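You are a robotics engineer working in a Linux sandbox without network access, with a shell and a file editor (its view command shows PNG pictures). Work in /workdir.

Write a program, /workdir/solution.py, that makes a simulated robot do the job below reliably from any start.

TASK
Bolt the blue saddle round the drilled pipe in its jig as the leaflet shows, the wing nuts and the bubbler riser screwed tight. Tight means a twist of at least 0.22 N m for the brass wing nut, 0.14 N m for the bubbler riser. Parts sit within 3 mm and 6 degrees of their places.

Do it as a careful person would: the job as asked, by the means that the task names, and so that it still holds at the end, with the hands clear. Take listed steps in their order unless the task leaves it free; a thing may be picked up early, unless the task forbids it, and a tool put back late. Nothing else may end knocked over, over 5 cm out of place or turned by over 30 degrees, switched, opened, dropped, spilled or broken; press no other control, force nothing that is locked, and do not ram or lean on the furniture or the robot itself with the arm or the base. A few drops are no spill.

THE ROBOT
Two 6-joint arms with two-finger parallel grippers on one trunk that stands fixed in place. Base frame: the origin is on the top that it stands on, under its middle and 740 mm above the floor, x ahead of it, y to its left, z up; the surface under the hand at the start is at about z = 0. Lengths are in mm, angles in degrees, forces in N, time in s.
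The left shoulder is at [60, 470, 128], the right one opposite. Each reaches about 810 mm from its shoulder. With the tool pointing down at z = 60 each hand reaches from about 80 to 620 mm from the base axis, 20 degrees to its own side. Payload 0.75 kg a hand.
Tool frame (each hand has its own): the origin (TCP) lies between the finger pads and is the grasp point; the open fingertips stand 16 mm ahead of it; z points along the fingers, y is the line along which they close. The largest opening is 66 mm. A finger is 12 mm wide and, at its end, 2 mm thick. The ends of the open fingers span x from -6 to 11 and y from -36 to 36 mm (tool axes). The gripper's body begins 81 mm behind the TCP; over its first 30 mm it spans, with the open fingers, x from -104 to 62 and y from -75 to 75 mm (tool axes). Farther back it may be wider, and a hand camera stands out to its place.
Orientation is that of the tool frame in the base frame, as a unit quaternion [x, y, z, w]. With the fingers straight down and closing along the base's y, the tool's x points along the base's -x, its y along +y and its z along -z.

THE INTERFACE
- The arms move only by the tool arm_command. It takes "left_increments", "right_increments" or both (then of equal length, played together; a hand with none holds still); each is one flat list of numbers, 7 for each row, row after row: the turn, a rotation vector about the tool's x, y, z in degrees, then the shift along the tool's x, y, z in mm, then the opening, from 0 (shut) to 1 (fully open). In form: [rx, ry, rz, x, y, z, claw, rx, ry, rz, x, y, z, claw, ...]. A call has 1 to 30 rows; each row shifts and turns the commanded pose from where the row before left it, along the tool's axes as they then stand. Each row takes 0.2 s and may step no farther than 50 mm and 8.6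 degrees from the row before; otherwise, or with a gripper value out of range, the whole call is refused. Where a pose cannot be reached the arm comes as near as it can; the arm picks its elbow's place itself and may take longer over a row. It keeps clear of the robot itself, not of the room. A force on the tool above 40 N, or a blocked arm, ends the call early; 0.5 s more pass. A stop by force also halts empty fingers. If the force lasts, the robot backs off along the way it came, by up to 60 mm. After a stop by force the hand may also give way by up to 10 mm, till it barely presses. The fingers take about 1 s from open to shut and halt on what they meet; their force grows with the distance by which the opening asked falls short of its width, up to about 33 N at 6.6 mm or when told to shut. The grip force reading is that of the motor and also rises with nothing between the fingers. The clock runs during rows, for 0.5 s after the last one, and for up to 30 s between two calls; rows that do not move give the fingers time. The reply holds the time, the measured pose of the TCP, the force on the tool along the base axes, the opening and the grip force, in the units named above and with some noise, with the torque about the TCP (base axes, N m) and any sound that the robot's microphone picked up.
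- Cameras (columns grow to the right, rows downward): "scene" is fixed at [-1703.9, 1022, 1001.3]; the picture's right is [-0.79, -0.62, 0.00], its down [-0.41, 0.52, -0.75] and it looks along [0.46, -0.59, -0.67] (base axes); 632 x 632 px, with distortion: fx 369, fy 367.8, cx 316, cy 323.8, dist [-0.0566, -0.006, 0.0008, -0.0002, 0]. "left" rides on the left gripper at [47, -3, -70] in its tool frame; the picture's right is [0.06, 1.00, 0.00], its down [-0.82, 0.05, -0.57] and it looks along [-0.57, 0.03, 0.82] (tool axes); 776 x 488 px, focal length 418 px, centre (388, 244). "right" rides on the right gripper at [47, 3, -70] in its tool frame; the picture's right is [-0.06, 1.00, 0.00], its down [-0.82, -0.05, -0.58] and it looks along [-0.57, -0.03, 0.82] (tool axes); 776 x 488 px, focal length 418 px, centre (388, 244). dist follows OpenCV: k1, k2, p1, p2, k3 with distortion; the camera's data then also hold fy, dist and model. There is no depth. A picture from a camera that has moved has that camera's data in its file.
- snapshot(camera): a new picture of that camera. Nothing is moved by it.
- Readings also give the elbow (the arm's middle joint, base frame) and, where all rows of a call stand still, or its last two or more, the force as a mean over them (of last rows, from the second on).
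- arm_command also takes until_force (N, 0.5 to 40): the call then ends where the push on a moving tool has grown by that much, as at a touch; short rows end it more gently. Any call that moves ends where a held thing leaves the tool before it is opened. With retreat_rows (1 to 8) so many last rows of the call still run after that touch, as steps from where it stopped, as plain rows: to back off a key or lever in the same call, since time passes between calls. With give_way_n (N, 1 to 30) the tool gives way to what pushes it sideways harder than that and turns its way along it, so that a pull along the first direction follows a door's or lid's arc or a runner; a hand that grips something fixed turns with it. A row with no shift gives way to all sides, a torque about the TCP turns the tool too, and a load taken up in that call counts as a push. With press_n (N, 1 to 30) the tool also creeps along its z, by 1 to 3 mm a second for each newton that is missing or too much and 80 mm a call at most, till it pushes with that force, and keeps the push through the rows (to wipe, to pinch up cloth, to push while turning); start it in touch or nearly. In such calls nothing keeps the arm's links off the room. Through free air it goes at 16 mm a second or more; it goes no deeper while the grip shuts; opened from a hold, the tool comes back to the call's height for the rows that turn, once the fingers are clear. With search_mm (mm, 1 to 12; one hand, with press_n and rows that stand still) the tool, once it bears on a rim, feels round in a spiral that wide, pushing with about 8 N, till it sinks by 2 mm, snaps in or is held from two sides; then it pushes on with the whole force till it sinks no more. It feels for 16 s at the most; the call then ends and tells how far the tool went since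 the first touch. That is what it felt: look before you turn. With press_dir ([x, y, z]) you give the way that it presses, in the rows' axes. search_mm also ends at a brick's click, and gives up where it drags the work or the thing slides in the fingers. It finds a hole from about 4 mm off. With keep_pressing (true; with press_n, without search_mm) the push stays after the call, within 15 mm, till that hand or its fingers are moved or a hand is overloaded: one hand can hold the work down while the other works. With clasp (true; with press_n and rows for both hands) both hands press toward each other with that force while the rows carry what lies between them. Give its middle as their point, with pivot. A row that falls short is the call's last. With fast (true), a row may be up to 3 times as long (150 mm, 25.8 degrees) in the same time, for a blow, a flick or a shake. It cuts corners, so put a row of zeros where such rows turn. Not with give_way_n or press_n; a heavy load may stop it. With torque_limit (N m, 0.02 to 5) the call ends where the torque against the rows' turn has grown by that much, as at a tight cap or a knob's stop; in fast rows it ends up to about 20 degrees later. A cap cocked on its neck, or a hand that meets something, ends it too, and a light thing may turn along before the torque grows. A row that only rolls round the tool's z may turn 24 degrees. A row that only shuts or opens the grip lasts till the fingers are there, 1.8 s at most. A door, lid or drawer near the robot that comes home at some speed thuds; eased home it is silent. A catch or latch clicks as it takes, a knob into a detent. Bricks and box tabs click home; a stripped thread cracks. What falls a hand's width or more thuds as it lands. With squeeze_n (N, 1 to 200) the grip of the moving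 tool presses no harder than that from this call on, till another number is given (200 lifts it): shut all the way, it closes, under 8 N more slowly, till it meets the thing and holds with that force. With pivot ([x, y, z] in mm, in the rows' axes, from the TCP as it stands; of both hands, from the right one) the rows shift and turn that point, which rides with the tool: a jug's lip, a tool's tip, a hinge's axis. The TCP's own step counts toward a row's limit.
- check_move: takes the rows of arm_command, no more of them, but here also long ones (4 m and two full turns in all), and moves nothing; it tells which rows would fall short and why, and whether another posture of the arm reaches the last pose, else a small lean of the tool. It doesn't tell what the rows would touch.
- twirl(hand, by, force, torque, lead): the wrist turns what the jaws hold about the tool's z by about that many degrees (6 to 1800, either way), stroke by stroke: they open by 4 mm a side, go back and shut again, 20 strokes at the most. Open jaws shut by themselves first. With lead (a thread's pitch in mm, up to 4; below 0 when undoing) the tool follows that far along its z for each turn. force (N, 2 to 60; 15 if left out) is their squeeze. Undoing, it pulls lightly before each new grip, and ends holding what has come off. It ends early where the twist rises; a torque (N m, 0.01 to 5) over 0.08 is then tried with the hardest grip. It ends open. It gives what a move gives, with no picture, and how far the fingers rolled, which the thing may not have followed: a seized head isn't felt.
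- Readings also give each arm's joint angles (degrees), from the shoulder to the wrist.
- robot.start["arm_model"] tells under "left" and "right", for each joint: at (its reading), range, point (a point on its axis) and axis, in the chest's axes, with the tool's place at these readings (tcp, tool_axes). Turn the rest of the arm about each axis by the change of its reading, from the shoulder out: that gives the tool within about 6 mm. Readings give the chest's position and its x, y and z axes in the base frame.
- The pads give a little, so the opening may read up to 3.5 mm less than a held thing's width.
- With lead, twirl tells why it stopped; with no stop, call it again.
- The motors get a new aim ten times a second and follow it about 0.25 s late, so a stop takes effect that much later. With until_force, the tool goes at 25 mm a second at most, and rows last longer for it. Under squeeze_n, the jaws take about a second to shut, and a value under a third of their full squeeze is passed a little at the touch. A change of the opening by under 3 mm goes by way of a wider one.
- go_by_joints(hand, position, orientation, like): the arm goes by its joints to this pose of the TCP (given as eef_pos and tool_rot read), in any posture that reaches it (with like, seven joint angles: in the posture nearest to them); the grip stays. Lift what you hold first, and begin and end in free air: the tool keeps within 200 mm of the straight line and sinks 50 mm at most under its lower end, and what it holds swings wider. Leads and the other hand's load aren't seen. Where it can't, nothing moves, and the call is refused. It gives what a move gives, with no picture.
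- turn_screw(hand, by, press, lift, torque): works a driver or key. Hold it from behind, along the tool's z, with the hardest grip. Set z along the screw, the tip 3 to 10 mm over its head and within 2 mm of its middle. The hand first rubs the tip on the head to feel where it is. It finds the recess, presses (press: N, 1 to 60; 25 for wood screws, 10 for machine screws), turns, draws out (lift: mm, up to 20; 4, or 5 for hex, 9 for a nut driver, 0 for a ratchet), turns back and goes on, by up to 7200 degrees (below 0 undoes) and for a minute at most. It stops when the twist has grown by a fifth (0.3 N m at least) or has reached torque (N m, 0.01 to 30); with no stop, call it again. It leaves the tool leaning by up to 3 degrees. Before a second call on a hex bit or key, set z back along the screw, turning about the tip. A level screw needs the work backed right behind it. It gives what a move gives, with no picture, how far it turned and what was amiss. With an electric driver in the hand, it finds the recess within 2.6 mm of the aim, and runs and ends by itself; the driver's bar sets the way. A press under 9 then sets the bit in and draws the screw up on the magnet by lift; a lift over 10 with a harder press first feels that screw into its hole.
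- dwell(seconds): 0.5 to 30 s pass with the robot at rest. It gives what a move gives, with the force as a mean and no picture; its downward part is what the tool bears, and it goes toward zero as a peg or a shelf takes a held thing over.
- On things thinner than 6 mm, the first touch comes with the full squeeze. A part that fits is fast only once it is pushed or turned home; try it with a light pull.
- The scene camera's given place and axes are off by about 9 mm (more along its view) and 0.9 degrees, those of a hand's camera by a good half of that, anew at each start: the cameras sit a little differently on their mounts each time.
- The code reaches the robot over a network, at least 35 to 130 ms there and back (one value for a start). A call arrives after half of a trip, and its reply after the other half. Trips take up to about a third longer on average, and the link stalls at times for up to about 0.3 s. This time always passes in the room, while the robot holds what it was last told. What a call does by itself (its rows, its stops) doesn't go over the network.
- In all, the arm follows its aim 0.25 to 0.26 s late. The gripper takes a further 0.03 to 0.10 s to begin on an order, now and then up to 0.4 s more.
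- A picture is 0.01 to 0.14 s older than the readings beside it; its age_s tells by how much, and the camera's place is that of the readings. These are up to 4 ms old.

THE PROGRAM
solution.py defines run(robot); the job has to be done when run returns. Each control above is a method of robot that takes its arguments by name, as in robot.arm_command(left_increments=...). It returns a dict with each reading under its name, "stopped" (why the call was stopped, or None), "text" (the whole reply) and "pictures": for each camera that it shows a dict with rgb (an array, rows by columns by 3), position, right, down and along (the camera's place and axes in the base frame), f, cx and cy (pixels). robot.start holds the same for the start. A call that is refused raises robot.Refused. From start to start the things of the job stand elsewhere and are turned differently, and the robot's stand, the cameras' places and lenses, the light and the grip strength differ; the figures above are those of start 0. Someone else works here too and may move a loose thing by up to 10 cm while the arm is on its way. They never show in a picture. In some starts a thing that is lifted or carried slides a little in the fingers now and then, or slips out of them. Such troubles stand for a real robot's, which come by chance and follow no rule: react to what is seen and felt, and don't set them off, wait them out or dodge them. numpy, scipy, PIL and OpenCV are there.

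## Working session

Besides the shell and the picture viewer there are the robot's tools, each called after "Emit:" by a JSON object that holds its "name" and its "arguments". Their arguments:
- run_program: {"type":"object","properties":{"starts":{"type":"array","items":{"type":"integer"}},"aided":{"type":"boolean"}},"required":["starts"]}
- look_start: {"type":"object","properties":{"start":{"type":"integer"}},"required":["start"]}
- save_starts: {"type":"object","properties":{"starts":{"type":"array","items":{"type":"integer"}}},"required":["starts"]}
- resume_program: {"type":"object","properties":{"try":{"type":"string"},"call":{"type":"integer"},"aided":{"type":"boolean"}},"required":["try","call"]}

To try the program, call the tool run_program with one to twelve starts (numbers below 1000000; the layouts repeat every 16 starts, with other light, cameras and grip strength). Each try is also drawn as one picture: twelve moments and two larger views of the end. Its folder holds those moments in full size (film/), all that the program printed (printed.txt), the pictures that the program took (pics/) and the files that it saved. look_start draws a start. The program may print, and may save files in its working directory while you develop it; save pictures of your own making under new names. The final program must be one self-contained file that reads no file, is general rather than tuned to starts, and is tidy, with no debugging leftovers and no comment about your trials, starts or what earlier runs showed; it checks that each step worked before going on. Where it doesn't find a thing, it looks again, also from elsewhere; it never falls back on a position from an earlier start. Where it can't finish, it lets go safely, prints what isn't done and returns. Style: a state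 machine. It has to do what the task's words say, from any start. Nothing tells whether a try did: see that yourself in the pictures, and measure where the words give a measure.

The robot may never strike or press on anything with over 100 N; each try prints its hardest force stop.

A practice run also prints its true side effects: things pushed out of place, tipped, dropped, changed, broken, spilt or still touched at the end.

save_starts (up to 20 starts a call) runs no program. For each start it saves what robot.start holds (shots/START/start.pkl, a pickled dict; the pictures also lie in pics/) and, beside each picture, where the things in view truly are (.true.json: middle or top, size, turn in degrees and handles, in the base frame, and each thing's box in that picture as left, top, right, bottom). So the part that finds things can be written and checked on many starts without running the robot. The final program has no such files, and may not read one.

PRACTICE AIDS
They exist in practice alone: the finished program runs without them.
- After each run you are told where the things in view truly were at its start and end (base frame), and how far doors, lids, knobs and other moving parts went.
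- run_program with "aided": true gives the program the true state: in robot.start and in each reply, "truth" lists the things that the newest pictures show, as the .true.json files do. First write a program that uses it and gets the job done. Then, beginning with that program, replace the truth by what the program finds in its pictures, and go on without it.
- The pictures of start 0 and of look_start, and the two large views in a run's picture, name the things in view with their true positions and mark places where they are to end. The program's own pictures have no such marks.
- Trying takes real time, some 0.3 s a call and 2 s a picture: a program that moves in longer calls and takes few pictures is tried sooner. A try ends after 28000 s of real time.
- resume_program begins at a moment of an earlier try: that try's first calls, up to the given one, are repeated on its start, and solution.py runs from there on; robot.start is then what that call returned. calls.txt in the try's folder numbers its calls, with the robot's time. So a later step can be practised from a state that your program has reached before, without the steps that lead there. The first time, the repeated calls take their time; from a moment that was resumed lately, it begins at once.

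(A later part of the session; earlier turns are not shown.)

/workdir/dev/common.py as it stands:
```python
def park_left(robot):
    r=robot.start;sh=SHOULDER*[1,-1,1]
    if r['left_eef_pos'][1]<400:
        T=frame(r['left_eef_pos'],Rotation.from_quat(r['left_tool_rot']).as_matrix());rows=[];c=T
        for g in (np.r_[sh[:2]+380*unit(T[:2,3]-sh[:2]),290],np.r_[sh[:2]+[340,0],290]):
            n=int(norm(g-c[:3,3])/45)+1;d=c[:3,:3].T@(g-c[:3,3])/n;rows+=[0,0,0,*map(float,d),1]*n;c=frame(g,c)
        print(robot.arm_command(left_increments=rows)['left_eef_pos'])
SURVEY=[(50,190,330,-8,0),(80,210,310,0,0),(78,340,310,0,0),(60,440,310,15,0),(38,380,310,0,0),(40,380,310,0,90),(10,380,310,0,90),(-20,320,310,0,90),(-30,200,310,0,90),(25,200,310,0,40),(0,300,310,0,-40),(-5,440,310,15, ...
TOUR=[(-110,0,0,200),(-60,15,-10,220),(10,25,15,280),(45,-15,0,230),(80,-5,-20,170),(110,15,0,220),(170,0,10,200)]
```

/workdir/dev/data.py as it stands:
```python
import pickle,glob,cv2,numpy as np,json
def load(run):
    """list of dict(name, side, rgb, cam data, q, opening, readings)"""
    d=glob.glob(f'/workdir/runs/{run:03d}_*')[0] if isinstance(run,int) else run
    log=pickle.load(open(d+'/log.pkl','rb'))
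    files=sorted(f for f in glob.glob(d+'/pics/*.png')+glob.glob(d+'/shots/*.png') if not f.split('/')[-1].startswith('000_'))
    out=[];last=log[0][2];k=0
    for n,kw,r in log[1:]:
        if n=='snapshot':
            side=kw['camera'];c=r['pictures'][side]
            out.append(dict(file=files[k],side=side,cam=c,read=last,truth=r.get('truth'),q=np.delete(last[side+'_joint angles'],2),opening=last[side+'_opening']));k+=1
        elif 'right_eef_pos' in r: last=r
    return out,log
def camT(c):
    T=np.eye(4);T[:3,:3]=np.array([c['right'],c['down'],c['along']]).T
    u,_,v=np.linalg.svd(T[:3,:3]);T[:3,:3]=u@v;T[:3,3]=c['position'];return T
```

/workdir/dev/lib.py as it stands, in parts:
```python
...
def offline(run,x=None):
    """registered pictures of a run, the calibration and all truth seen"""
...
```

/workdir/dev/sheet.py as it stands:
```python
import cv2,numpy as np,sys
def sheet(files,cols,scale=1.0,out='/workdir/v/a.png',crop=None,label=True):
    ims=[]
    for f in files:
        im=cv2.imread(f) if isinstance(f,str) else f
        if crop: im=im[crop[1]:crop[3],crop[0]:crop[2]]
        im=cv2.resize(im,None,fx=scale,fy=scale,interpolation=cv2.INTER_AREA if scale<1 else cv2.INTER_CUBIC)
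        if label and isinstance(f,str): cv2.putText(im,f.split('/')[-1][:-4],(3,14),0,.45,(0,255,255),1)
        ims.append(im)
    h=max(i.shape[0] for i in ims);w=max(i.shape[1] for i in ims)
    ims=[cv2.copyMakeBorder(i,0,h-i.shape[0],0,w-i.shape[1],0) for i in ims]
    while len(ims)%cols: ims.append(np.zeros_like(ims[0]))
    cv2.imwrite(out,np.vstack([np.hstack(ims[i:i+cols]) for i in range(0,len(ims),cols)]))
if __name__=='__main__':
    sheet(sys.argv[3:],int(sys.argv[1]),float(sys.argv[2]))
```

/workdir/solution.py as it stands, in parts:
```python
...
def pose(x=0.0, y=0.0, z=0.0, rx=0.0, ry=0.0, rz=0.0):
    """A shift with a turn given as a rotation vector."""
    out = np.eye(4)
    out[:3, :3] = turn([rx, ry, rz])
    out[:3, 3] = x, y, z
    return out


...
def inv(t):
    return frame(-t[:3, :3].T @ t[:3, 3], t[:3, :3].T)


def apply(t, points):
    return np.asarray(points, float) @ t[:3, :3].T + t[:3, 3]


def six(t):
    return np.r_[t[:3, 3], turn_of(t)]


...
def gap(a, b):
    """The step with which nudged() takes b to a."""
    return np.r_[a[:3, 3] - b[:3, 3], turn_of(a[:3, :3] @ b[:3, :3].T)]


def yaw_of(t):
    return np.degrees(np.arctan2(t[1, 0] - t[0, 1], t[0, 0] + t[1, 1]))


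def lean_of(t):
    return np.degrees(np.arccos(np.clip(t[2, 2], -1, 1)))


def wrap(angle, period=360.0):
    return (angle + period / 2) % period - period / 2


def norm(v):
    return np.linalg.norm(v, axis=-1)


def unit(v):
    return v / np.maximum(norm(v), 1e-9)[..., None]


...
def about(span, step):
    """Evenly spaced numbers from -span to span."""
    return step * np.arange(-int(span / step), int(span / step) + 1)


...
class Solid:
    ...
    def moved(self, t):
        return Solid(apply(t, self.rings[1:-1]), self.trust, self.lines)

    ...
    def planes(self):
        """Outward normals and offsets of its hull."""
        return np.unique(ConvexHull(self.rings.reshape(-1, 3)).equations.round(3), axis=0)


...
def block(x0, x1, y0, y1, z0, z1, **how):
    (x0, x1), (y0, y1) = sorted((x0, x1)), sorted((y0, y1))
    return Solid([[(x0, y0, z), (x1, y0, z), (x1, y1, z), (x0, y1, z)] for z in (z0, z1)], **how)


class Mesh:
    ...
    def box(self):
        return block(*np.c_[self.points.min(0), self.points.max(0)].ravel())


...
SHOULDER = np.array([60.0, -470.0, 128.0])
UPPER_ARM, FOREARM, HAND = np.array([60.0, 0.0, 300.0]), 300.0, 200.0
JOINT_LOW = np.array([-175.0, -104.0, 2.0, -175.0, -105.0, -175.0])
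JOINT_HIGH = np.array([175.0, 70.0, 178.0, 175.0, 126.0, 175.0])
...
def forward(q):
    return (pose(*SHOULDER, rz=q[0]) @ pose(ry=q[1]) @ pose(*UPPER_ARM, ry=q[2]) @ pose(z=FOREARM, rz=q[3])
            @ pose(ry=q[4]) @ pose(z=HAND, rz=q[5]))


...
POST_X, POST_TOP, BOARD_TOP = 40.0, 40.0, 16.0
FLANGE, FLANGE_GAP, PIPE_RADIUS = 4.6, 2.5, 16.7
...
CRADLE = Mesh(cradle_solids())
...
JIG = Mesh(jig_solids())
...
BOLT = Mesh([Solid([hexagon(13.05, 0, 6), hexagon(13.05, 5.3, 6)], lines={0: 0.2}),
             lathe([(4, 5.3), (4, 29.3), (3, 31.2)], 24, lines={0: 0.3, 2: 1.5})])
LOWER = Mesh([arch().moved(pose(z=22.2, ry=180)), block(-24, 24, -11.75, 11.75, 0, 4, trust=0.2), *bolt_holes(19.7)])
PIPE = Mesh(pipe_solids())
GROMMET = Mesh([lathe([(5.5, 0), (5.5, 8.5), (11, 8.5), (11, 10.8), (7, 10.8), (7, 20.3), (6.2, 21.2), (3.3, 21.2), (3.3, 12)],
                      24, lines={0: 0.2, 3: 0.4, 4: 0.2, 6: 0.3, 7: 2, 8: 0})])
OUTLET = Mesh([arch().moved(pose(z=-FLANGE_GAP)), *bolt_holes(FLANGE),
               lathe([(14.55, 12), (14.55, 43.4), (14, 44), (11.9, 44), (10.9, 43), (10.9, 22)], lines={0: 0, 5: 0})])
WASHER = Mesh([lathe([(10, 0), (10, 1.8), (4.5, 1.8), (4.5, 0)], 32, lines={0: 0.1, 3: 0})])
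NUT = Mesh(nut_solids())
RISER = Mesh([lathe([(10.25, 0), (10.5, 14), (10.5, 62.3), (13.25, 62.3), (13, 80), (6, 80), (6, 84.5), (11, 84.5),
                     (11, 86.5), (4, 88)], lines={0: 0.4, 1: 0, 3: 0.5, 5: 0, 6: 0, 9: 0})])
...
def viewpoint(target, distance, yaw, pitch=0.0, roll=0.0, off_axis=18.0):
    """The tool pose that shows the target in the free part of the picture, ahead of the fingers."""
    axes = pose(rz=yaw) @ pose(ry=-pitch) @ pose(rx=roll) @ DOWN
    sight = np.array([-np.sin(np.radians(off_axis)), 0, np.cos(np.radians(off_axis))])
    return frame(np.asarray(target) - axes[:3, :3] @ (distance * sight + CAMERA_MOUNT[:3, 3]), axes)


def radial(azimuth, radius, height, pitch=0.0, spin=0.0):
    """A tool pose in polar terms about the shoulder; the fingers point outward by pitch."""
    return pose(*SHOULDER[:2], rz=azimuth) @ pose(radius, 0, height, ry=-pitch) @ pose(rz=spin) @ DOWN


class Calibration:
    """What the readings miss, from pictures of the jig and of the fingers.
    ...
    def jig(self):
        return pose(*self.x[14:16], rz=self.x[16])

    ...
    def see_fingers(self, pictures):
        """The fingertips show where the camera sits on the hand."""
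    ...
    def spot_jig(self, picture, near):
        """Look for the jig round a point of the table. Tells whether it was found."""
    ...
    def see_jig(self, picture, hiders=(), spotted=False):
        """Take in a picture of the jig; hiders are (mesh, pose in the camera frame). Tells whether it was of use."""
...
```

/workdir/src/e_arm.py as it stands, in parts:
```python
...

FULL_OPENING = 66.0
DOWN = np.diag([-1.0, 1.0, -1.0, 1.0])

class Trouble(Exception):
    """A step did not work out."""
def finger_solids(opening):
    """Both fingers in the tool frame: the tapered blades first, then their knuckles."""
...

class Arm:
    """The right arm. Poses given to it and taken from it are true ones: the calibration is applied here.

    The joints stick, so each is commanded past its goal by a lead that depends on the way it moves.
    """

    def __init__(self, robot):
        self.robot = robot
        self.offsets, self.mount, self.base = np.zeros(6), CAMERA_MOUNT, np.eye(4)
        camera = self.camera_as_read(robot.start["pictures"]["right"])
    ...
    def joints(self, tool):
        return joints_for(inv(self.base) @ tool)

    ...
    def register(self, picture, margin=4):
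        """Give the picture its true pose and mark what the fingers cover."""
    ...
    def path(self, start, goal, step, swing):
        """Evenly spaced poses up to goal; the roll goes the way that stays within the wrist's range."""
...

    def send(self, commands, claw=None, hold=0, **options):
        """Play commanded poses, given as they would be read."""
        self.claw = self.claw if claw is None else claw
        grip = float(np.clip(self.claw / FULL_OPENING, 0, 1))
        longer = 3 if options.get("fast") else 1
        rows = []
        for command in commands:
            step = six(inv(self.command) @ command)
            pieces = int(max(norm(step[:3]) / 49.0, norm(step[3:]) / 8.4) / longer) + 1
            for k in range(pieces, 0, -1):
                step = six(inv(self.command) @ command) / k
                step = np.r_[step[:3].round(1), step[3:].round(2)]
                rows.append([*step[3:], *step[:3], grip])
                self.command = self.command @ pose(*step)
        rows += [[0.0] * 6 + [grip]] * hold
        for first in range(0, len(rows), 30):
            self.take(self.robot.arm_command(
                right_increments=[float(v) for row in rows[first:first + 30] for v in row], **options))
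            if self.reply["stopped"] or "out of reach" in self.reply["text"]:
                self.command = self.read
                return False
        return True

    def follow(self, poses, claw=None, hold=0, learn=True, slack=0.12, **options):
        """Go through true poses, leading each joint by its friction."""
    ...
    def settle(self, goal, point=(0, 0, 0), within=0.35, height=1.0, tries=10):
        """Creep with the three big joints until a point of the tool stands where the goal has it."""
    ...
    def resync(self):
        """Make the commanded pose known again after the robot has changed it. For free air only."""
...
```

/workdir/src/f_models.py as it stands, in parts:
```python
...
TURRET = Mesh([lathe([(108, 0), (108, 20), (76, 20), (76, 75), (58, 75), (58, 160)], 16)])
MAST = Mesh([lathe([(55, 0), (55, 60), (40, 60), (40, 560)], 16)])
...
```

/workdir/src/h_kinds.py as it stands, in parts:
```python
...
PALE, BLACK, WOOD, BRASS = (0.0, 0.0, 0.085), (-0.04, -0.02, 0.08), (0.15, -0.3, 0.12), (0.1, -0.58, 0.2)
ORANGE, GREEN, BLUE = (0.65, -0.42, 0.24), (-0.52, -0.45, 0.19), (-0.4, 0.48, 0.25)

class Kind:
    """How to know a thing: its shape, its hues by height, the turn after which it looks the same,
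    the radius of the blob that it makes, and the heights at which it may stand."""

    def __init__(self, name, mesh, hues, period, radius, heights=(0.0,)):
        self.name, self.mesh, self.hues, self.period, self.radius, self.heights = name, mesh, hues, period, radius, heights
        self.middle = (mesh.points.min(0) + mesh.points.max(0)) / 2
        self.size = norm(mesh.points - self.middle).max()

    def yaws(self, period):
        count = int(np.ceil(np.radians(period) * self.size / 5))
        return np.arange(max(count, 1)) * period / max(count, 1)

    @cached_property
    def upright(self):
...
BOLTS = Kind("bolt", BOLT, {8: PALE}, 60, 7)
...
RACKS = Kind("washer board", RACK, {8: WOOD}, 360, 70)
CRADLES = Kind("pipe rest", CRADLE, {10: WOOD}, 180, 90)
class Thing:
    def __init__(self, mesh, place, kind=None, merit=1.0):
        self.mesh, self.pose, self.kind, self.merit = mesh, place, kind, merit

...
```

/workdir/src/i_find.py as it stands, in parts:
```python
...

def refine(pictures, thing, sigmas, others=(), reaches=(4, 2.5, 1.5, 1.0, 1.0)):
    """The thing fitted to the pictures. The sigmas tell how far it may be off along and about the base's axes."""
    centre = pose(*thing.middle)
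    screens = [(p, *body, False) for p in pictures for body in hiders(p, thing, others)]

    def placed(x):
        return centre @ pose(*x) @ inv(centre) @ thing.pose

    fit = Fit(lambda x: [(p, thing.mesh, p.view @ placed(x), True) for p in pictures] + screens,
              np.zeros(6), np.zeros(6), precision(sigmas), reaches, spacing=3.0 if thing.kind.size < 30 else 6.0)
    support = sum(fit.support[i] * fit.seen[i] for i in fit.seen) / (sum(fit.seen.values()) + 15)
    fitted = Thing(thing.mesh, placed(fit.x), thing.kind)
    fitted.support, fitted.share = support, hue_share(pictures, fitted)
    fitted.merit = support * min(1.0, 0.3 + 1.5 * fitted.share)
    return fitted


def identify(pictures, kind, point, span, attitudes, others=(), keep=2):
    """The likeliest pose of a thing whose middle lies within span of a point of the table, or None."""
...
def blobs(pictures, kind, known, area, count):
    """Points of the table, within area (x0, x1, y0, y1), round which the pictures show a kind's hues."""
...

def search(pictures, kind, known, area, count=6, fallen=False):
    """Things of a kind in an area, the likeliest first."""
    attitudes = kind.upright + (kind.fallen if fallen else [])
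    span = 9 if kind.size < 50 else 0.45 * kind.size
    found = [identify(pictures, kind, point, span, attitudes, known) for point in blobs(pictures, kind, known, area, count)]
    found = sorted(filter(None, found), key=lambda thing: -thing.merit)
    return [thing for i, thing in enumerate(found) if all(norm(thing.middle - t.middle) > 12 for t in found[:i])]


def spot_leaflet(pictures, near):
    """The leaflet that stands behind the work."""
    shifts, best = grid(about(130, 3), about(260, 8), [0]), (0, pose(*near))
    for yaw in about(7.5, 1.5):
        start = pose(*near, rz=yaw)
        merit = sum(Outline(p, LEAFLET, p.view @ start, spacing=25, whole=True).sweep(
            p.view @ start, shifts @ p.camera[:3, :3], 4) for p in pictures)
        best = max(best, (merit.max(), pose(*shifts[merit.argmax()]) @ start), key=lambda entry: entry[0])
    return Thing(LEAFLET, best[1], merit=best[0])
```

```bash
cd /workdir; python3 - <<'E'
p='src/h_kinds.py';s=open(p).read()
s=s.replace('''class Kind:
    """How to know a thing: its shape, its hues by height, the turn after which it looks the same,
    the radius of the blob that it makes, and the heights at which it may stand."""

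    def __init__(self, name, mesh, hues, period, radius, heights=(0.0,)):
        self.name, self.mesh, self.hues, self.period, self.radius, self.heights = name, mesh, hues, period, radius, heights
''','''class Grip:
    """The pads close on a point of a part; the fingertips reach past that point by depth."""

    def __init__(self, point, depth, width, yaw, tilt, roll, cost):
        self.point, self.width, self.cost = np.array(point, float), width, cost
        self.pad = np.array([PAD_X, 0, FINGERTIP - depth])
        self.tool = pose(*point, rz=yaw) @ pose(rx=roll) @ pose(ry=tilt) @ DOWN @ pose(*-self.pad)


def grips(point, depth, width, yaws=range(0, 360, 15), tilts=about(36, 12), rolls=(0,), cost=0.0):
    return [Grip(point, depth, width, yaw, tilt, roll, cost) for yaw in yaws for tilt in tilts for roll in rolls]


class Kind:
    """How to know a thing: its shape, its hues by height, the turn after which it looks the same,
    the radius of the blob that it makes, and the heights at which it may stand."""

    def __init__(self, name, mesh, hues, period, radius, heights=(0.0,), grips=()):
        self.name, self.mesh, self.hues, self.period, self.radius = name, mesh, hues, period, radius
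        self.heights, self.grips = heights, grips
''')
a=s.index('BOLTS = ');b=s.index('RACKS = ')
s=s[:a]+'''BOLTS = Kind("bolt", BOLT, {8: PALE}, 60, 7, grips=grips((0, 0, 24), 7, 8))
LOWERS = Kind("lower saddle half", LOWER, {15: BLUE}, 180, 45,
              grips=grips((0, 21, 17), 6, 48, (-90,), about(24, 12)) + grips((0, -21, 17), 6, 48, (90,), about(24, 12)))
PIPES = Kind("pipe", PIPE, {25: PALE}, 180, 90, (PIPE_RADIUS, 25.0),
             grips((0, 0, 0), 3.5, 2 * PIPE_RADIUS, (0, 180), about(24, 12), about(45, 15)))
GROMMETS = Kind("grommet", GROMMET, {13: ORANGE}, 0, 9, (0.0, 8.0), grips((0, 0, 18), 4, 14))
OUTLETS = Kind("saddle outlet", OUTLET, {12: BLUE}, 180, 45,
               grips=grips((0, 0, 37), 8, 29, (0, 180), about(24, 12)) + grips((0, 0, 37), 8, 29, tilts=about(24, 12), cost=2))
WASHERS = Kind("washer", WASHER, {1: PALE, 17: PALE}, 0, 9, (0.0, 16.0), grips((0, 0, 0.9), 3.5, 20))
NUTS = Kind("wing nut", NUT, {10: BRASS}, 180, 9, grips=grips((0, 0, 10), 3, 14, (0, 180), (0,)))
RISERS = Kind("bubbler riser", RISER, {15: BLACK, 78: GREEN}, 0, 12, grips=grips((0, 0, 72), 8, 26.3, tilts=(0,)))
'''+s[b:]
open(p,'w').write(s)
p='src/e_arm.py';s=open(p).read()
s=s.replace("FULL_OPENING = 66.0\n","FULL_OPENING, FINGERTIP, PAD_X = 66.0, 16.0, 2.5\n")
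s=s.replace('''class Arm:
''','''def hand_solids(opening):
    """The fingers, their slides, the camera, the gripper's body and the wrist."""
    return finger_solids(opening) + [
        block(-25, 25.5, -opening / 2 - 45, opening / 2 + 45, -81, -55), block(35, 80, -24, 24, -110, -56),
        block(-35, 62, -75, 75, -130, -81), block(-104, 62, -32, 32, -160, -81), block(-45, 45, -45, 45, -250, -160)]


class Arm:
''')
s=s.replace('''    def send(self''','''    def arc(self, start, goal, step, swing):
        """Poses up to goal with all joints turning evenly."""
        a, b = self.joints(start), self.joints(goal)
        count = 1 + int(max(1.2 * norm(goal[:3, 3] - start[:3, 3]) / step, norm(b - a) / swing))
        return [self.base @ forward(a + k * (b - a)) for k in np.arange(1, count + 1) / count]

    def strain(self, tool):
        """How awkward a pose is for the arm; infinite if it cannot be held."""
        q = self.joints(tool)
        span = norm(tool[:3, 3] - HAND * tool[:3, 2] - SHOULDER)
        if span > 600 or q[4] < 12 or (q < JOINT_LOW + 4).any() or (q > JOINT_HIGH - 4).any():
            return np.inf
        return (max(span - 550, 0) / 25) ** 2 + (q[5] / 170) ** 4

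    def send(self''')
open(p,'w').write(s)
p='src/i_find.py';s=open(p).read()
s=s.replace('''def refine(pictures, thing, sigmas, others=(), reaches=(4, 2.5, 1.5, 1.0, 1.0)):
    """The thing fitted to the pictures. The sigmas tell how far it may be off along and about the base's axes."""
    centre = pose(*thing.middle)
''','''def refine(pictures, thing, sigmas, others=(), reaches=(4, 2.5, 1.5, 1.0, 1.0), centre=None):
    """The thing fitted to the pictures. The sigmas tell how far it may be off along and about the axes of centre."""
    centre = pose(*thing.middle) if centre is None else centre
''')
open(p,'w').write(s)
E
cat > src/j_room.py <<'E'
# ---------------------------------------------------------------- keeping clear of things

CRUISE = 100.0


class Space:
    """The room that some things and the table leave free."""

    def __init__(self, things):
        self.points = np.concatenate([apply(thing.pose, thing.mesh.cloud) for thing in things])

    def gaps(self, tool, solids):
        """For each solid that rides with the tool, its distance from the nearest thing or the table, 40 at most."""
        points, out = apply(inv(tool), self.points), []
        points = points[(np.abs(points[:, :2]) < 150).all(1)]
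        for solid in solids:
            corners = solid.rings.reshape(-1, 3)
            near = points[((points > corners.min(0) - 40) & (points < corners.max(0) + 40)).all(1)]
            out.append(min((near @ solid.planes[:, :3].T + solid.planes[:, 3]).max(1).min(initial=40),
                           apply(tool, corners)[:, 2].min()))
        return np.array(out)

    def crowding(self, tool, solids):
        """A cost that grows as the hand nears things. The first two solids are the blades, which may come closest."""
        gaps = self.gaps(tool, solids)
        blades, rest = gaps[:2].min(), gaps[2:].min()
        if blades < 0.3 or rest < 4:
            return np.inf
        return (max(4 - blades, 0) / 2) ** 2 + (max(18 - rest, 0) / 6) ** 2


def raised(arm, tool, height):
    """The pose lifted by height, and drawn in as far as the arm's reach then demands."""
    inward = unit(SHOULDER[:2] - tool[:2, 3])
    for drawn in np.arange(0, 200, 10) if height > 0 else ():
        lifted = pose(*drawn * inward, height) @ tool
        if arm.strain(lifted) < 4:
            return lifted
    return tool


def route(arm, space, goal, solids):
    """The lowest way to a pose that passes well clear of all things."""
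    start = arm.tool
    corners = np.concatenate([solid.rings.reshape(-1, 3) for solid in solids])
    floor = CRUISE if norm(goal[:2, 3] - start[:2, 3]) > 60 else 0
    best = (-np.inf, None)
    for level in np.arange(floor, 290, 30):
        ends = [raised(arm, t, level - apply(t, corners)[:, 2].min()) for t in (start, goal)]
        across = arm.arc(*ends, 35, 7.5)
        least = min(space.gaps(t, solids).min() for t in [ends[0], *across])
        if least > best[0]:
            best = least, arm.path(start, ends[0], 30, 7.5) + across + arm.path(ends[1], goal, 25, 7.5)
        if least > 18:
            break
    if best[0] < 3:
        raise Trouble("there is no free way")
    return best[1]
E
cat > src/k_hand.py <<'E'
# ---------------------------------------------------------------- handling things

HOVER, FINGER_PLAY = 50.0, 12.0
SURVEY = [(50, 190, 330, -8, 0), (80, 210, 310, 0, 0), (78, 340, 310, 0, 0), (60, 440, 310, 15, 0), (38, 380, 310, 0, 0),
          (40, 380, 310, 0, 90), (10, 380, 310, 0, 90), (-20, 320, 310, 0, 90), (-30, 200, 310, 0, 90),
          (25, 200, 310, 0, 40), (0, 300, 310, 0, -40), (-5, 440, 310, 15, -160), (50, 380, 310, 0, -160)]
TOUR = [(200, -110, 0, 0), (220, -60, 15, -10), (280, 10, 25, 15), (230, 45, -15, 0), (170, 80, -5, -20),
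        (220, 110, 15, 0), (200, 170, 0, 10)]
BENCH = (40, 570, -670, 200)


def twins(kind, goal):
    """The poses in which a part at its goal looks the same."""
    return [goal @ pose(rz=yaw) for yaw in np.arange(0, 360, kind.period or 15)]


class Hand:
    """The arm with its eye, what it knows of the bench, and what it holds."""

    def __init__(self, robot):
        self.robot, self.arm = robot, Arm(robot)
        self.calibration = Calibration(self.arm)
        self.jig = Thing(JIG, pose(300, -200))
        self.things = [Thing(TURRET, pose(*SHOULDER[:2])), Thing(MAST, pose())]
        self.load = self.grip = self.hold = None

    def others(self, thing=None):
        return [other for other in self.things if other is not thing and other is not self.load]

    def solids(self, opening):
        return hand_solids(opening) + ([self.load.mesh.box.moved(self.hold)] if self.load else [])

    def travel(self, goal, claw=None):
        arm = self.arm
        solids = self.solids(arm.opening if claw is None else max(claw, arm.opening))
        if not arm.follow(route(arm, Space(self.others()), goal, solids), claw):
            raise Trouble("the arm was stopped on its way")

    def move(self, *goals, **how):
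        if not self.arm.move(*goals, **how):
            raise Trouble("the arm was stopped")

    def look(self):
        """A picture; where it shows the jig, it also keeps the calibration fresh."""
        picture = self.arm.look()
        if self.load:
            self.load.pose = picture.tool @ self.hold
        if norm(picture.camera[:2, 3] - self.jig.pose[:2, 3]) < 170:
            screens = [t.body(picture) for t in self.things if t.kind and norm(t.middle - self.jig.pose[:3, 3]) < 220]
            self.calibration.see_jig(picture, screens)
            self.move_jig()
        return picture

    def move_jig(self):
        """What is fitted goes with the jig."""
        self.jig.pose = self.calibration.jig
        for thing in self.things:
            if thing.seat is not None:
                thing.pose = self.jig.pose @ thing.seat

    def awkwardness(self, tool, back, space, solids):
        cost = self.arm.strain(tool) + 0.5 * self.arm.strain(back) + (lean_of(tool @ DOWN) / 22) ** 2
        return cost + space.crowding(tool, solids) if space and np.isfinite(cost) else cost

    def choose_grip(self, thing, goals):
        """The grip that suits both the place where a thing is and one of its goals."""
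        space, options = Space(self.others(thing)), []
        for grip in thing.kind.grips:
            tool = thing.pose @ grip.tool
            options.append((grip.cost + self.awkwardness(tool, tool @ pose(z=-HOVER), None, None), grip))
        best, at_goal = (np.inf, None), {}
        for cost, grip in sorted(options, key=lambda option: option[0]):
            if cost >= best[0]:
                break
            tool, solids = thing.pose @ grip.tool, hand_solids(min(grip.width + FINGER_PLAY, FULL_OPENING))
            cost += space.crowding(tool, solids) + space.crowding(tool @ pose(z=-HOVER), hand_solids(FULL_OPENING))
            if cost < best[0]:
                cost += self.choose_goal(goals, inv(grip.tool), grip, space)[0]
                best = min(best, (cost, grip), key=lambda option: option[0])
        return best[1]

    def choose_goal(self, goals, hold, grip, space):
        solids = hand_solids(grip.width + 6)
        options = [(self.awkwardness(goal @ inv(hold), pose(z=HOVER) @ goal @ inv(hold), None, None), goal) for goal in goals]
        best = (np.inf, None)
        for cost, goal in sorted(options, key=lambda option: option[0]):
            if cost >= best[0]:
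                break
            best = min(best, (cost + space.crowding(pose(z=1.5) @ goal @ inv(hold), solids), goal), key=lambda option: option[0])
        return best

    def pick(self, thing, grip):
        """Take a thing up. Tells False, with nothing touched, if it is no longer where it was seen."""
        arm, kind, pictures = self.arm, thing.kind, []
        self.travel(thing.pose @ grip.tool @ pose(z=-HOVER), FULL_OPENING)
        opening = min(grip.width + FINGER_PLAY, FULL_OPENING)
        for back, claw in ((14, max(opening, 45)), (4, opening)):
            pictures.append(self.look())
            seen = refine(pictures, thing, (3, 3, 1, 1, 1, 8), self.others(thing), (8, 6, 4, 2.5, 1.5, 1, 1))
            print('  pick', back, seen.merit.round(2), gap(seen.pose, thing.pose))
            if seen.merit < 0.45:
                return False
            thing.pose = seen.pose
            self.move(thing.pose @ grip.tool @ pose(z=-back), claw=claw, step=15)
        self.move(thing.pose @ grip.tool, step=2)
        print('  at', gap(arm.tool, thing.pose @ grip.tool))
        arm.settle(thing.pose @ grip.tool, grip.pad, 0.7, 0.8, 5)
        print('  settled', gap(arm.tool, thing.pose @ grip.tool))
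        arm.send([], 0, hold=2)
        print('  shut', arm.opening, arm.reply['right_finger_force'], gap(arm.tool, thing.pose @ grip.tool))
        hold = inv(arm.tool) @ thing.pose
        self.load, self.grip, self.hold = thing, grip, pose(y=-apply(hold, grip.point)[1]) @ hold
        self.move(pose(z=30) @ arm.tool, step=10)
        return True

    def see_load(self, picture):
        """Measure how the load sits between the fingers."""
        load = Thing(self.load.mesh, picture.tool @ self.hold, self.load.kind)
        seen = refine([picture], load, (1.5, 0.5, 1.5, 1.5, 3, 5), (), (6, 4, 2.5, 1.5, 1, 1), picture.tool @ pose(*self.grip.pad))
        print('  load', seen.merit.round(2), self.arm.opening, gap(picture.view[:0] if 0 else inv(picture.tool) @ seen.pose, self.hold))
        if seen.merit > 0.4:
            self.hold = inv(picture.tool) @ seen.pose
        return seen.merit > 0.4

    def survey(self):
        arm, calibration, pictures = self.arm, self.calibration, []
        arm.resync()
        self.move(raised(arm, arm.tool, 310 - arm.tool[2, 3]), claw=FULL_OPENING)
        for view in SURVEY:
            self.move(radial(*view))
            pictures.append(arm.look())
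        calibration.see_fingers([pictures[0], pictures[9]])
        if not any(calibration.spot_jig(pictures[i], self.jig.pose[:2, 3]) for i in (0, 9, 12, 1)):
            raise Trouble("the jig is not to be seen")
        for picture in pictures:
            arm.register(picture)
            calibration.see_jig(picture)
        self.move_jig()
        for picture in pictures:
            arm.register(picture)
        self.things += [self.jig, spot_leaflet(pictures[3:8], (530, -200))]
        for view in TOUR:
            tool = viewpoint(apply(self.jig.pose, [0, 0, 30]), *view)
            if np.isfinite(self.awkwardness(tool, tool, Space(self.things), hand_solids(FULL_OPENING))):
                self.travel(tool)
                pictures.append(self.look())
        for picture in pictures:
            arm.register(picture)
        for kind, count, tries in ((PIPES, 1, 4), (OUTLETS, 1, 3), (LOWERS, 1, 3), (RACKS, 1, 4), (RISERS, 1, 6),
                                   (GROMMETS, 1, 4), (NUTS, 2, 7), (BOLTS, 2, 8), (WASHERS, 2, 8)):
            known = [t for t in self.things if t.kind is not RACKS or kind not in (GROMMETS, WASHERS)]
            self.things += search(pictures, kind, known, BENCH, tries)[:count]
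        pipe = next(t for t in self.things if t.kind is PIPES)
        if pipe.pose[2, 3] > 21:
            self.things.append(Thing(CRADLE, pose(*pipe.pose[:2, 3], rz=yaw_of(pipe.pose)), CRADLES))
E
sed -i 's/        self.mesh, self.pose, self.kind, self.merit = mesh, place, kind, merit/        self.mesh, self.pose, self.kind, self.merit = mesh, place, kind, merit\n        self.seat = None/' src/h_kinds.py
cat > dev/wrap.py <<'E'


# ======== dev wrapper
import pickle, contextlib, traceback, io, base64, zlib, sys, time as _time
np.set_printoptions(suppress=True, linewidth=200, precision=2)
class Log:
    def __init__(s,r): s.r=r; s.start=r.start; s.log=[('start',{},s.strip(r.start))]; s.Refused=r.Refused; s.n=0; s.shots=0; s.fits=[]; s.states={}; s.last_truth=r.start.get('truth') or []
    def strip(s,d): return {k:({c:{a:b for a,b in p.items() if a!='rgb'} for c,p in v.items()} if k=='pictures' else v) for k,v in d.items()}
    def __getattr__(s,n):
        if n.startswith('__'): raise AttributeError(n)
        def f(**kw):
            s.n+=1
            d=getattr(s.r,n)(**kw); s.log.append((n,kw,s.strip(d))); s.shots+=n=='snapshot'
            if d.get('truth'): s.last_truth=d['truth']
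            if d.get('stopped') or 'out of reach' in d['text'] or d.get('sound') or d.get('sounds'): print('   !',s.n,d.get('stopped'),[l for l in d['text'].split('\n') if not l.startswith(('left_','right_','chest','time'))])
            return d
        return f
_look=Arm.look
def _look2(s):
    p=_look(s);p.index=LOG.shots-1;return p
Arm.look=_look2
_refine=refine
def refine(pictures,thing,*a,**k):
    r=_refine(pictures,thing,*a,**k)
    LOG.fits.append((thing.kind.name,[(getattr(p,'index',-1),p.view@r.pose,p.view@thing.pose) for p in pictures],r.merit,r.pose));return r
def _shared():
    out={k:v for k,v in globals().items() if isinstance(v,(Mesh,Kind))}
    return {**out,'LOG':LOG}
class _P(pickle.Pickler):
    def persistent_id(s,o):
        if isinstance(o,(Mesh,Kind,Log)): return next((('g',k) for k,v in _shared().items() if v is o),None)
        if isinstance(o,type) and globals().get(o.__name__) is o and o.__module__==Arm.__module__: return ('g',o.__name__)
        if isinstance(o,Picture): return ('g','_nothing')
_nothing=None
class _U(pickle.Unpickler):
    def persistent_load(s,k): return globals()[k[1]]
def checkpoint(name,obj):
    b=io.BytesIO();_P(b).dump(obj);LOG.states[CALL0+LOG.n]=(name,b.getvalue());print(f'== {name} @ call {CALL0+LOG.n} shot {LOG.shots}')
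def restored():
    return _U(io.BytesIO(zlib.decompress(base64.b64decode(STATE)))).load()
def truth(name):
    return [(o['centre'],o['yaw'],o['tilt'],o['foot_top_z']) for o in LOG.last_truth if name in o['name']]
CALL0=globals().get('CALL0',0);STATE=globals().get('STATE')
_body=globals().get('body') or run
def run(robot):
    robot=Log(robot);globals()['LOG']=robot;t0=_time.process_time()
    try:
        with open('out.txt','w') as f, contextlib.redirect_stdout(f):
            try: _body(robot)
            except Exception: traceback.print_exc(file=f); print('CRASH',traceback.format_exc()[-200:])
    finally:
        pickle.dump(robot.log,open('log.pkl','wb'));pickle.dump(robot.fits,open('fits.pkl','wb'));pickle.dump(robot.states,open('states.pkl','wb'))
    print(''.join(open('out.txt').readlines()[-2:])[-300:],'cpu',round(_time.process_time()-t0))
E
cat > dev/build.py <<'E'
import glob,sys,pickle,base64,zlib
"""build.py final | dev [files] [run@call]"""
parts=[open(f).read().strip('\n') for f in sorted(glob.glob('/workdir/src/*.py'))]
s='\n\n\n'.join(parts)+'\n'
if sys.argv[1]!='final':
    for f in sys.argv[2:]:
        if '@' in f:
            run,call=f.split('@');st=pickle.load(open(f'/workdir/runs/{run}/states.pkl','rb'))[int(call)]
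            s+=f"\nCALL0={call}\nSTATE={base64.b64encode(zlib.compress(st[1])).decode()!r}\n";print('state',st[0])
        else: s+='\n\n'+open(f).read()
    s+=open('/workdir/dev/wrap.py').read()
compile(s,'solution.py','exec')
open('/workdir/solution.py','w').write(s)
E
cat > dev/x5.py <<'E'
def put(H,goal,entry):
    A=H.arm;thing=H.load
    cost,goal=H.choose_goal(twins(thing.kind,H.jig.pose@goal),H.hold,H.grip,Space(H.others()));seat=inv(H.jig.pose)@goal
    at=lambda z:pose(z=z)@H.jig.pose@seat@inv(H.hold)
    err=lambda:gap(A.tool@H.hold,H.jig.pose@seat)
    H.travel(at(entry+25));H.see_load(H.look());print('  jig',H.calibration.support,err())
    H.move(at(entry+4),step=8);H.see_load(H.look());print('  jig',H.calibration.support,err())
    H.move(at(entry+2),step=8);print('  moved',err())
    print('  settle',A.settle(at(entry+2),H.hold[:3,3],0.3,1.2),err())
    checkpoint('above',H)
    for z in (entry-1,entry-3,-1,-2.5):
        H.move(at(z),step=1,learn=False);print('  down',z,err(),A.reply['right_wrist_force'])
    H.see_load(H.look());print('  end',err())
    A.send([],H.grip.width+8,hold=2);thing.seat=seat;H.load=None;H.move_jig()
    H.move(pose(z=45)@A.tool,step=10,claw=None);A.send([],66,hold=1)
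    p=H.look();s=refine([p],thing,(1.5,1.5,2,3,3,10),H.others(thing));print('  placed',s.merit,gap(s.pose,thing.pose),truth(thing.kind.name))
def body(robot):
    park_left(robot)
    H=Hand(robot);H.survey();print(H.calibration.x)
    for t in H.things:
        if t.kind: print(t.kind.name,six(t.pose),round(t.merit,2))
    checkpoint('surveyed',H)
    for side,b in zip((1,-1),[t for t in H.things if t.kind is BOLTS]):
        goal=pose(side*POST_X,0,POST_TOP-5)
        g=H.choose_grip(b,twins(BOLTS,H.jig.pose@goal));print('grip',six(g.tool@DOWN),A_q(H,b.pose@g.tool))
        if H.pick(b,g):
            H.see_load(H.look());put(H,goal,5)
    checkpoint('bolts',H)
A_q=lambda H,t:H.arm.joints(t)
E
sed -i '/^SURVEY/d;/^TOUR/d' dev/common.py; python3 dev/build.py dev dev/common.py dev/x5.py
cat > dev/t20.py <<'E'
from lib import *
import time
A,C,P,T=offline('keep/010_start9');A.read=radial(0,300,300)
H=Hand.__new__(Hand);H.arm=A;H.calibration=C;H.jig=Thing(JIG,C.jig);H.load=None
H.things=[Thing(TURRET,pose(*SHOULDER[:2])),Thing(MAST,pose()),H.jig,spot_leaflet(P[3:8],(530,-200))]
for kind,n,c in ((PIPES,1,4),(OUTLETS,1,3),(LOWERS,1,3),(RACKS,1,4),(RISERS,1,6),(GROMMETS,1,4),(NUTS,2,7),(BOLTS,2,8),(WASHERS,2,8)):
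    H.things+=search(P,kind,[t for t in H.things if t.kind is not RACKS],BENCH,c)[:n]
G={BOLTS:pose(40,0,35),LOWERS:pose(z=24.9,rz=90),PIPES:pose(z=47.1,rz=90),GROMMETS:pose(z=55.3),OUTLETS:pose(z=49.6,rz=90),WASHERS:pose(40,0,54.2),NUTS:pose(40,0,66),RISERS:pose(z=90)}
for t in H.things:
    if t.kind in G:
        t0=time.time();g=H.choose_grip(t,twins(t.kind,C.jig@G[t.kind]));t1=time.time()
        if g is None: print(t.kind.name,'none');continue
        r=route(A,Space(H.things),t.pose@g.tool@pose(z=-HOVER),hand_solids(66))
        print(t.kind.name,t.middle,A.joints(t.pose@g.tool),lean_of(t.pose@g.tool@DOWN).round(),len(r),round(t1-t0,1),round(time.time()-t1,1))
E
python3 dev/t20.py
```

```text
pipe [ 458.22 -642.22    6.51] [-23.34  24.55  96.77   0.36  58.41 -23.42] 0.0 13 0.1 0.0
saddle outlet [  72.44 -313.47   21.67] [ 71.35 -22.26 151.13  11.79  57.73  52.1 ] 12.0 17 0.1 0.1
lower saddle half [171.62 -68.     9.25] [ 73.    18.41 105.21  -0.03  56.18 -34.51] 0.0 19 0.0 0.1
bubbler riser [ 255.55 -335.66   43.52] [ 34.37 -14.92 135.56   0.08  59.05   4.26] 0.0 11 0.0 0.0
grommet [101.43  32.86  10.09] [76.32 44.18 63.2  21.19 84.28 58.72] 24.0 24 1.5 0.1
wing nut none
wing nut [ 317.86 -479.63   10.68] [ -1.71  -3.35 137.19   0.21  45.91 -61.39] 0.0 14 0.0 0.0
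bolt [483.45 -43.85  14.39] [45.66 48.39 51.64 -1.59 67.8   7.12] 12.0 20 0.2 0.1
bolt [408.7  -85.75  14.27] [47.81 38.78 68.77 -0.06 72.15 -4.67] 0.0 18 0.1 0.0
washer [300.62  59.62  16.14] [ 64.93  43.53  61.49   1.98  62.85 -10.09] 12.0 23 0.2 0.1
washer [353.88  73.3   16.12] [ 57.39  45.52  60.35  15.53  54.31 -39.63] 24.0 22 0.3 0.1
```

```bash
cd /workdir; python3 - <<'E'
p='src/i_find.py';s=open(p).read()
a=s.index('def search');b=s.index('def spot_leaflet')
s=s[:a]+'''def search(pictures, kind, known, area, count=1, fallen=False):
    """Up to count things of a kind in an area, the likeliest first."""
    attitudes = kind.upright + (kind.fallen if fallen else [])
    span = 9 if kind.size < 50 else 0.45 * kind.size
    found = []
    for point in blobs(pictures, kind, known, area, 6 if fallen else 14):
        found = sorted(filter(None, [*found, identify(pictures, kind, point, span, attitudes, known)]), key=lambda t: -t.merit)
        found = [t for i, t in enumerate(found) if all(norm(t.middle - u.middle) > 12 for u in found[:i])][:count]
        if len(found) == count and found[-1].merit > 0.7:
            break
    return found


'''+s[b:]
open(p,'w').write(s)
p='src/k_hand.py';s=open(p).read()
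s=s.replace('''        for kind, count, tries in ((PIPES, 1, 4), (OUTLETS, 1, 3), (LOWERS, 1, 3), (RACKS, 1, 4), (RISERS, 1, 6),
                                   (GROMMETS, 1, 4), (NUTS, 2, 7), (BOLTS, 2, 8), (WASHERS, 2, 8)):''','''        for kind, count in ((PIPES, 1), (OUTLETS, 1), (LOWERS, 1), (RACKS, 1), (RISERS, 1), (GROMMETS, 1), (NUTS, 2),
                            (BOLTS, 2), (WASHERS, 2)):''').replace("search(pictures, kind, known, BENCH, tries)[:count]","search(pictures, kind, known, BENCH, count)")
s=s.replace("self.things += [self.jig, spot_leaflet(pictures[3:8], (530, -200))]","self.things += [self.jig, spot_leaflet(pictures[3:8], (530, -200)), spot_leaflet(pictures[7:12], (400, -880))]")
s=s.replace("gap(picture.view[:0] if 0 else inv(picture.tool)","gap(inv(picture.tool)")
open(p,'w').write(s)
E
cat > dev/t21.py <<'E'
from lib import *
for s in (2,5,9,13):
    A,C,P,T=offline(f'keep/010_start{s}')
    for near,ps in (((530,-200),P[:13]),((400,-880),P[7:12]),((400,-880),P[:13]),((560,400),P[:13])):
        L=spot_leaflet(ps,near);print(s,L.pose[:2,3]+[96,0],round(yaw_of(L.pose),1),round(L.merit,2))
    print([o['centre'] for o in T if 'leaflet' in o['name']])
E
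python3 dev/t21.py; python3 dev/build.py dev dev/common.py dev/x5.py
```

```text
2 [ 605. -152.] 1.5 2.62
2 [ 466. -824.] 1.5 0.33
2 [ 466. -824.] 1.5 0.49
2 [617. 472.] 0.0 1.14
[[629.0, 460.0, 133.0], [608.0, -163.0, 133.0], [459.0, -835.0, 133.0]]
5 [ 581. -160.] 0.0 2.39
5 [ 457. -840.] 0.0 0.45
5 [ 457. -840.] 0.0 0.72
5 [635. 456.] 0.0 0.97
[[629.0, 460.0, 133.0], [578.0, -156.0, 133.0], [459.0, -835.0, 133.0]]
9 [620. -88.] 0.0 2.72
9 [ 541. -632.] 7.5 0.62
9 [ 541. -632.] 7.5 0.66
9 [623. 144.] 0.0 1.24
[[629.0, 460.0, 133.0], [459.0, -835.0, 133.0], [622.0, -88.0, 133.0]]
13 [ 608. -312.] 1.5 1.94
13 [ 511. -624.] 1.5 0.37
13 [ 613. -624.] 1.5 0.48
13 [611. 376.] 1.5 1.74
[[629.0, 360.0, 133.0], [612.0, -326.0, 133.0]]
```

Emit:
{"name": "run_program", "arguments": {"starts": [9,13], "aided": true}}

```text
start 9: the program ran to its end; ended at 155 s after 98 calls; force stops 0; side effects: none; picture: runs/011_start9/film.png
truly, at the start (base frame, mm): lower saddle half middle [175.0, -68.0, 10.0], turned 18.0 degrees; drilled pipe middle [437.0, -463.0, 17.0], turned -79.0 degrees; saddle outlet middle [76.0, -314.0, 22.0], turned 13.0 degrees; bubbler riser middle [260.0, -335.0, 44.0], turned -7.0 degrees; valve leaflet middle [629.0, 460.0, 133.0], turned -90.0 degrees; torn diaphragm middle [440.0, 330.0, 16.0], turned -90.0 degrees; test gauge middle [245.0, -600.0, 44.0], turned -90.0 degrees; green valve bonnet middle [350.0, 650.0, 29.0], turned -90.0 degrees; tray middle [380.0, 225.0, 12.0], turned -90.0 degrees; new diaphragm middle [270.0, 245.0, 16.0], turned -90.0 degrees; pipe rest middle [425.0, -190.0, 11.0], turned -90.0 degrees; pump parts board middle [160.0, -600.0, 10.0], turned -90.0 degrees; pump leaflet middle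 [459.0, -835.0, 133.0], turned -90.0 degrees
truly, at the end (base frame, mm): lower saddle half middle [175.0, -68.0, 10.0], turned 18.0 degrees; drilled pipe middle [437.0, -463.0, 17.0], turned -79.0 degrees; saddle outlet middle [76.0, -314.0, 22.0], turned 13.0 degrees; saddle bolt middle [340.0, -190.0, 55.0], turned 3.0 degrees; saddle bolt middle [260.0, -190.0, 51.0], turned -90.0 degrees; saddle washer middle [357.0, 74.0, 17.0], turned -75.0 degrees; bubbler riser middle [260.0, -335.0, 44.0], turned -7.0 degrees; pipe rest middle [425.0, -190.0, 11.0], turned -90.0 degrees; valve leaflet middle [629.0, 460.0, 133.0], turned -90.0 degrees; washer board middle [357.0, 74.0, 8.0], turned -75.0 degrees; torn diaphragm middle [440.0, 330.0, 16.0], turned -90.0 degrees; green valve bonnet middle [350.0, 650.0, 29.0], turned -90.0 degrees; tray middle [380.0, 225.0, 12.0], turned -90.0 degrees; saddle leaflet middle [622.0, -88.0, 133.0], turned -90.0 degrees; new diaphragm middle [270.0, 245.0, 16.0], turned -90.0 degrees; test gauge middle [245.0, -600.0, 44.0], turned -90.0 degrees
  placed 0.6996160212362554 [ 0.35  0.25 -0.12  0.18 -0.09  0.35] [([340.0, -190.0, 55.0], 3.0, 1, [40.0, 71.0]), ([260.0, -190.0, 51.0], -90.0, 0, [35.0, 66.0])]
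== bolts @ call 98 shot 34
 cpu 39

start 13: the program ran to its end; ended at 160 s after 108 calls; force stops 0; side effects: none; picture: runs/011_start13/film.png
truly, at the start (base frame, mm): lower saddle half middle [128.0, -268.0, 10.0], turned -168.0 degrees; drilled pipe middle [408.0, -306.0, 25.0], turned -90.0 degrees; saddle outlet middle [406.0, -535.0, 22.0], turned -118.0 degrees; saddle bolt middle [376.0, -136.0, 15.0], turned -160.0 degrees; saddle washer middle [395.0, 3.0, 17.0], turned -94.0 degrees; saddle bolt middle [369.0, -84.0, 15.0], turned -154.0 degrees; brass wing nut middle [304.0, -465.0, 12.0], turned -24.0 degrees; brass wing nut middle [473.0, -436.0, 12.0], turned -158.0 degrees; bubbler riser middle [200.0, -535.0, 44.0], turned 116.0 degrees; green valve bonnet middle [350.0, 550.0, 29.0], turned -90.0 degrees; valve leaflet middle [629.0, 360.0, 133.0], turned -90.0 degrees; torn diaphragm middle [440.0, 230.0, 16.0], turned -90.0 degrees; pipe rest middle [406.0, -306.0, 11.0], turned -90.0 degrees; tray middle [380.0, 125.0, 12.0], turned -90.0 degrees; new diaphragm middle [270.0, 145.0, 16.0], turned -90.0 degrees; saddle leaflet middle [612.0, -326.0, 133.0], turned -90.0 degrees
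truly, at the end (base frame, mm): lower saddle half middle [128.0, -268.0, 10.0], turned -168.0 degrees; drilled pipe middle [408.0, -306.0, 25.0], turned -90.0 degrees; orange grommet middle [151.0, 109.0, 11.0], turned 84.0 degrees; saddle outlet middle [406.0, -535.0, 22.0], turned -118.0 degrees; saddle washer middle [395.0, 3.0, 17.0], turned -94.0 degrees; saddle bolt middle [260.0, -290.0, 51.0], turned -150.0 degrees; saddle washer middle [449.0, -1.0, 17.0], turned -94.0 degrees; bubbler riser middle [200.0, -535.0, 44.0], turned 116.0 degrees; pipe rest middle [406.0, -306.0, 11.0], turned -90.0 degrees; green valve bonnet middle [350.0, 550.0, 29.0], turned -90.0 degrees; valve leaflet middle [629.0, 360.0, 133.0], turned -90.0 degrees; torn diaphragm middle [440.0, 230.0, 16.0], turned -90.0 degrees; saddle leaflet middle [612.0, -326.0, 133.0], turned -90.0 degrees; washer board middle [449.0, -1.0, 8.0], turned -94.0 degrees; tray middle [380.0, 125.0, 12.0], turned -90.0 degrees; new diaphragm middle [270.0, 145.0, 16.0], turned -90.0 degrees
  placed 0.6841677879628764 [ 0.81 -0.19 -0.92 -0.1  -0.21 -1.14] [([260.0, -290.0, 51.0], -150.0, 0, [35.0, 66.0])]
== bolts @ call 108 shot 34
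 cpu 32
```

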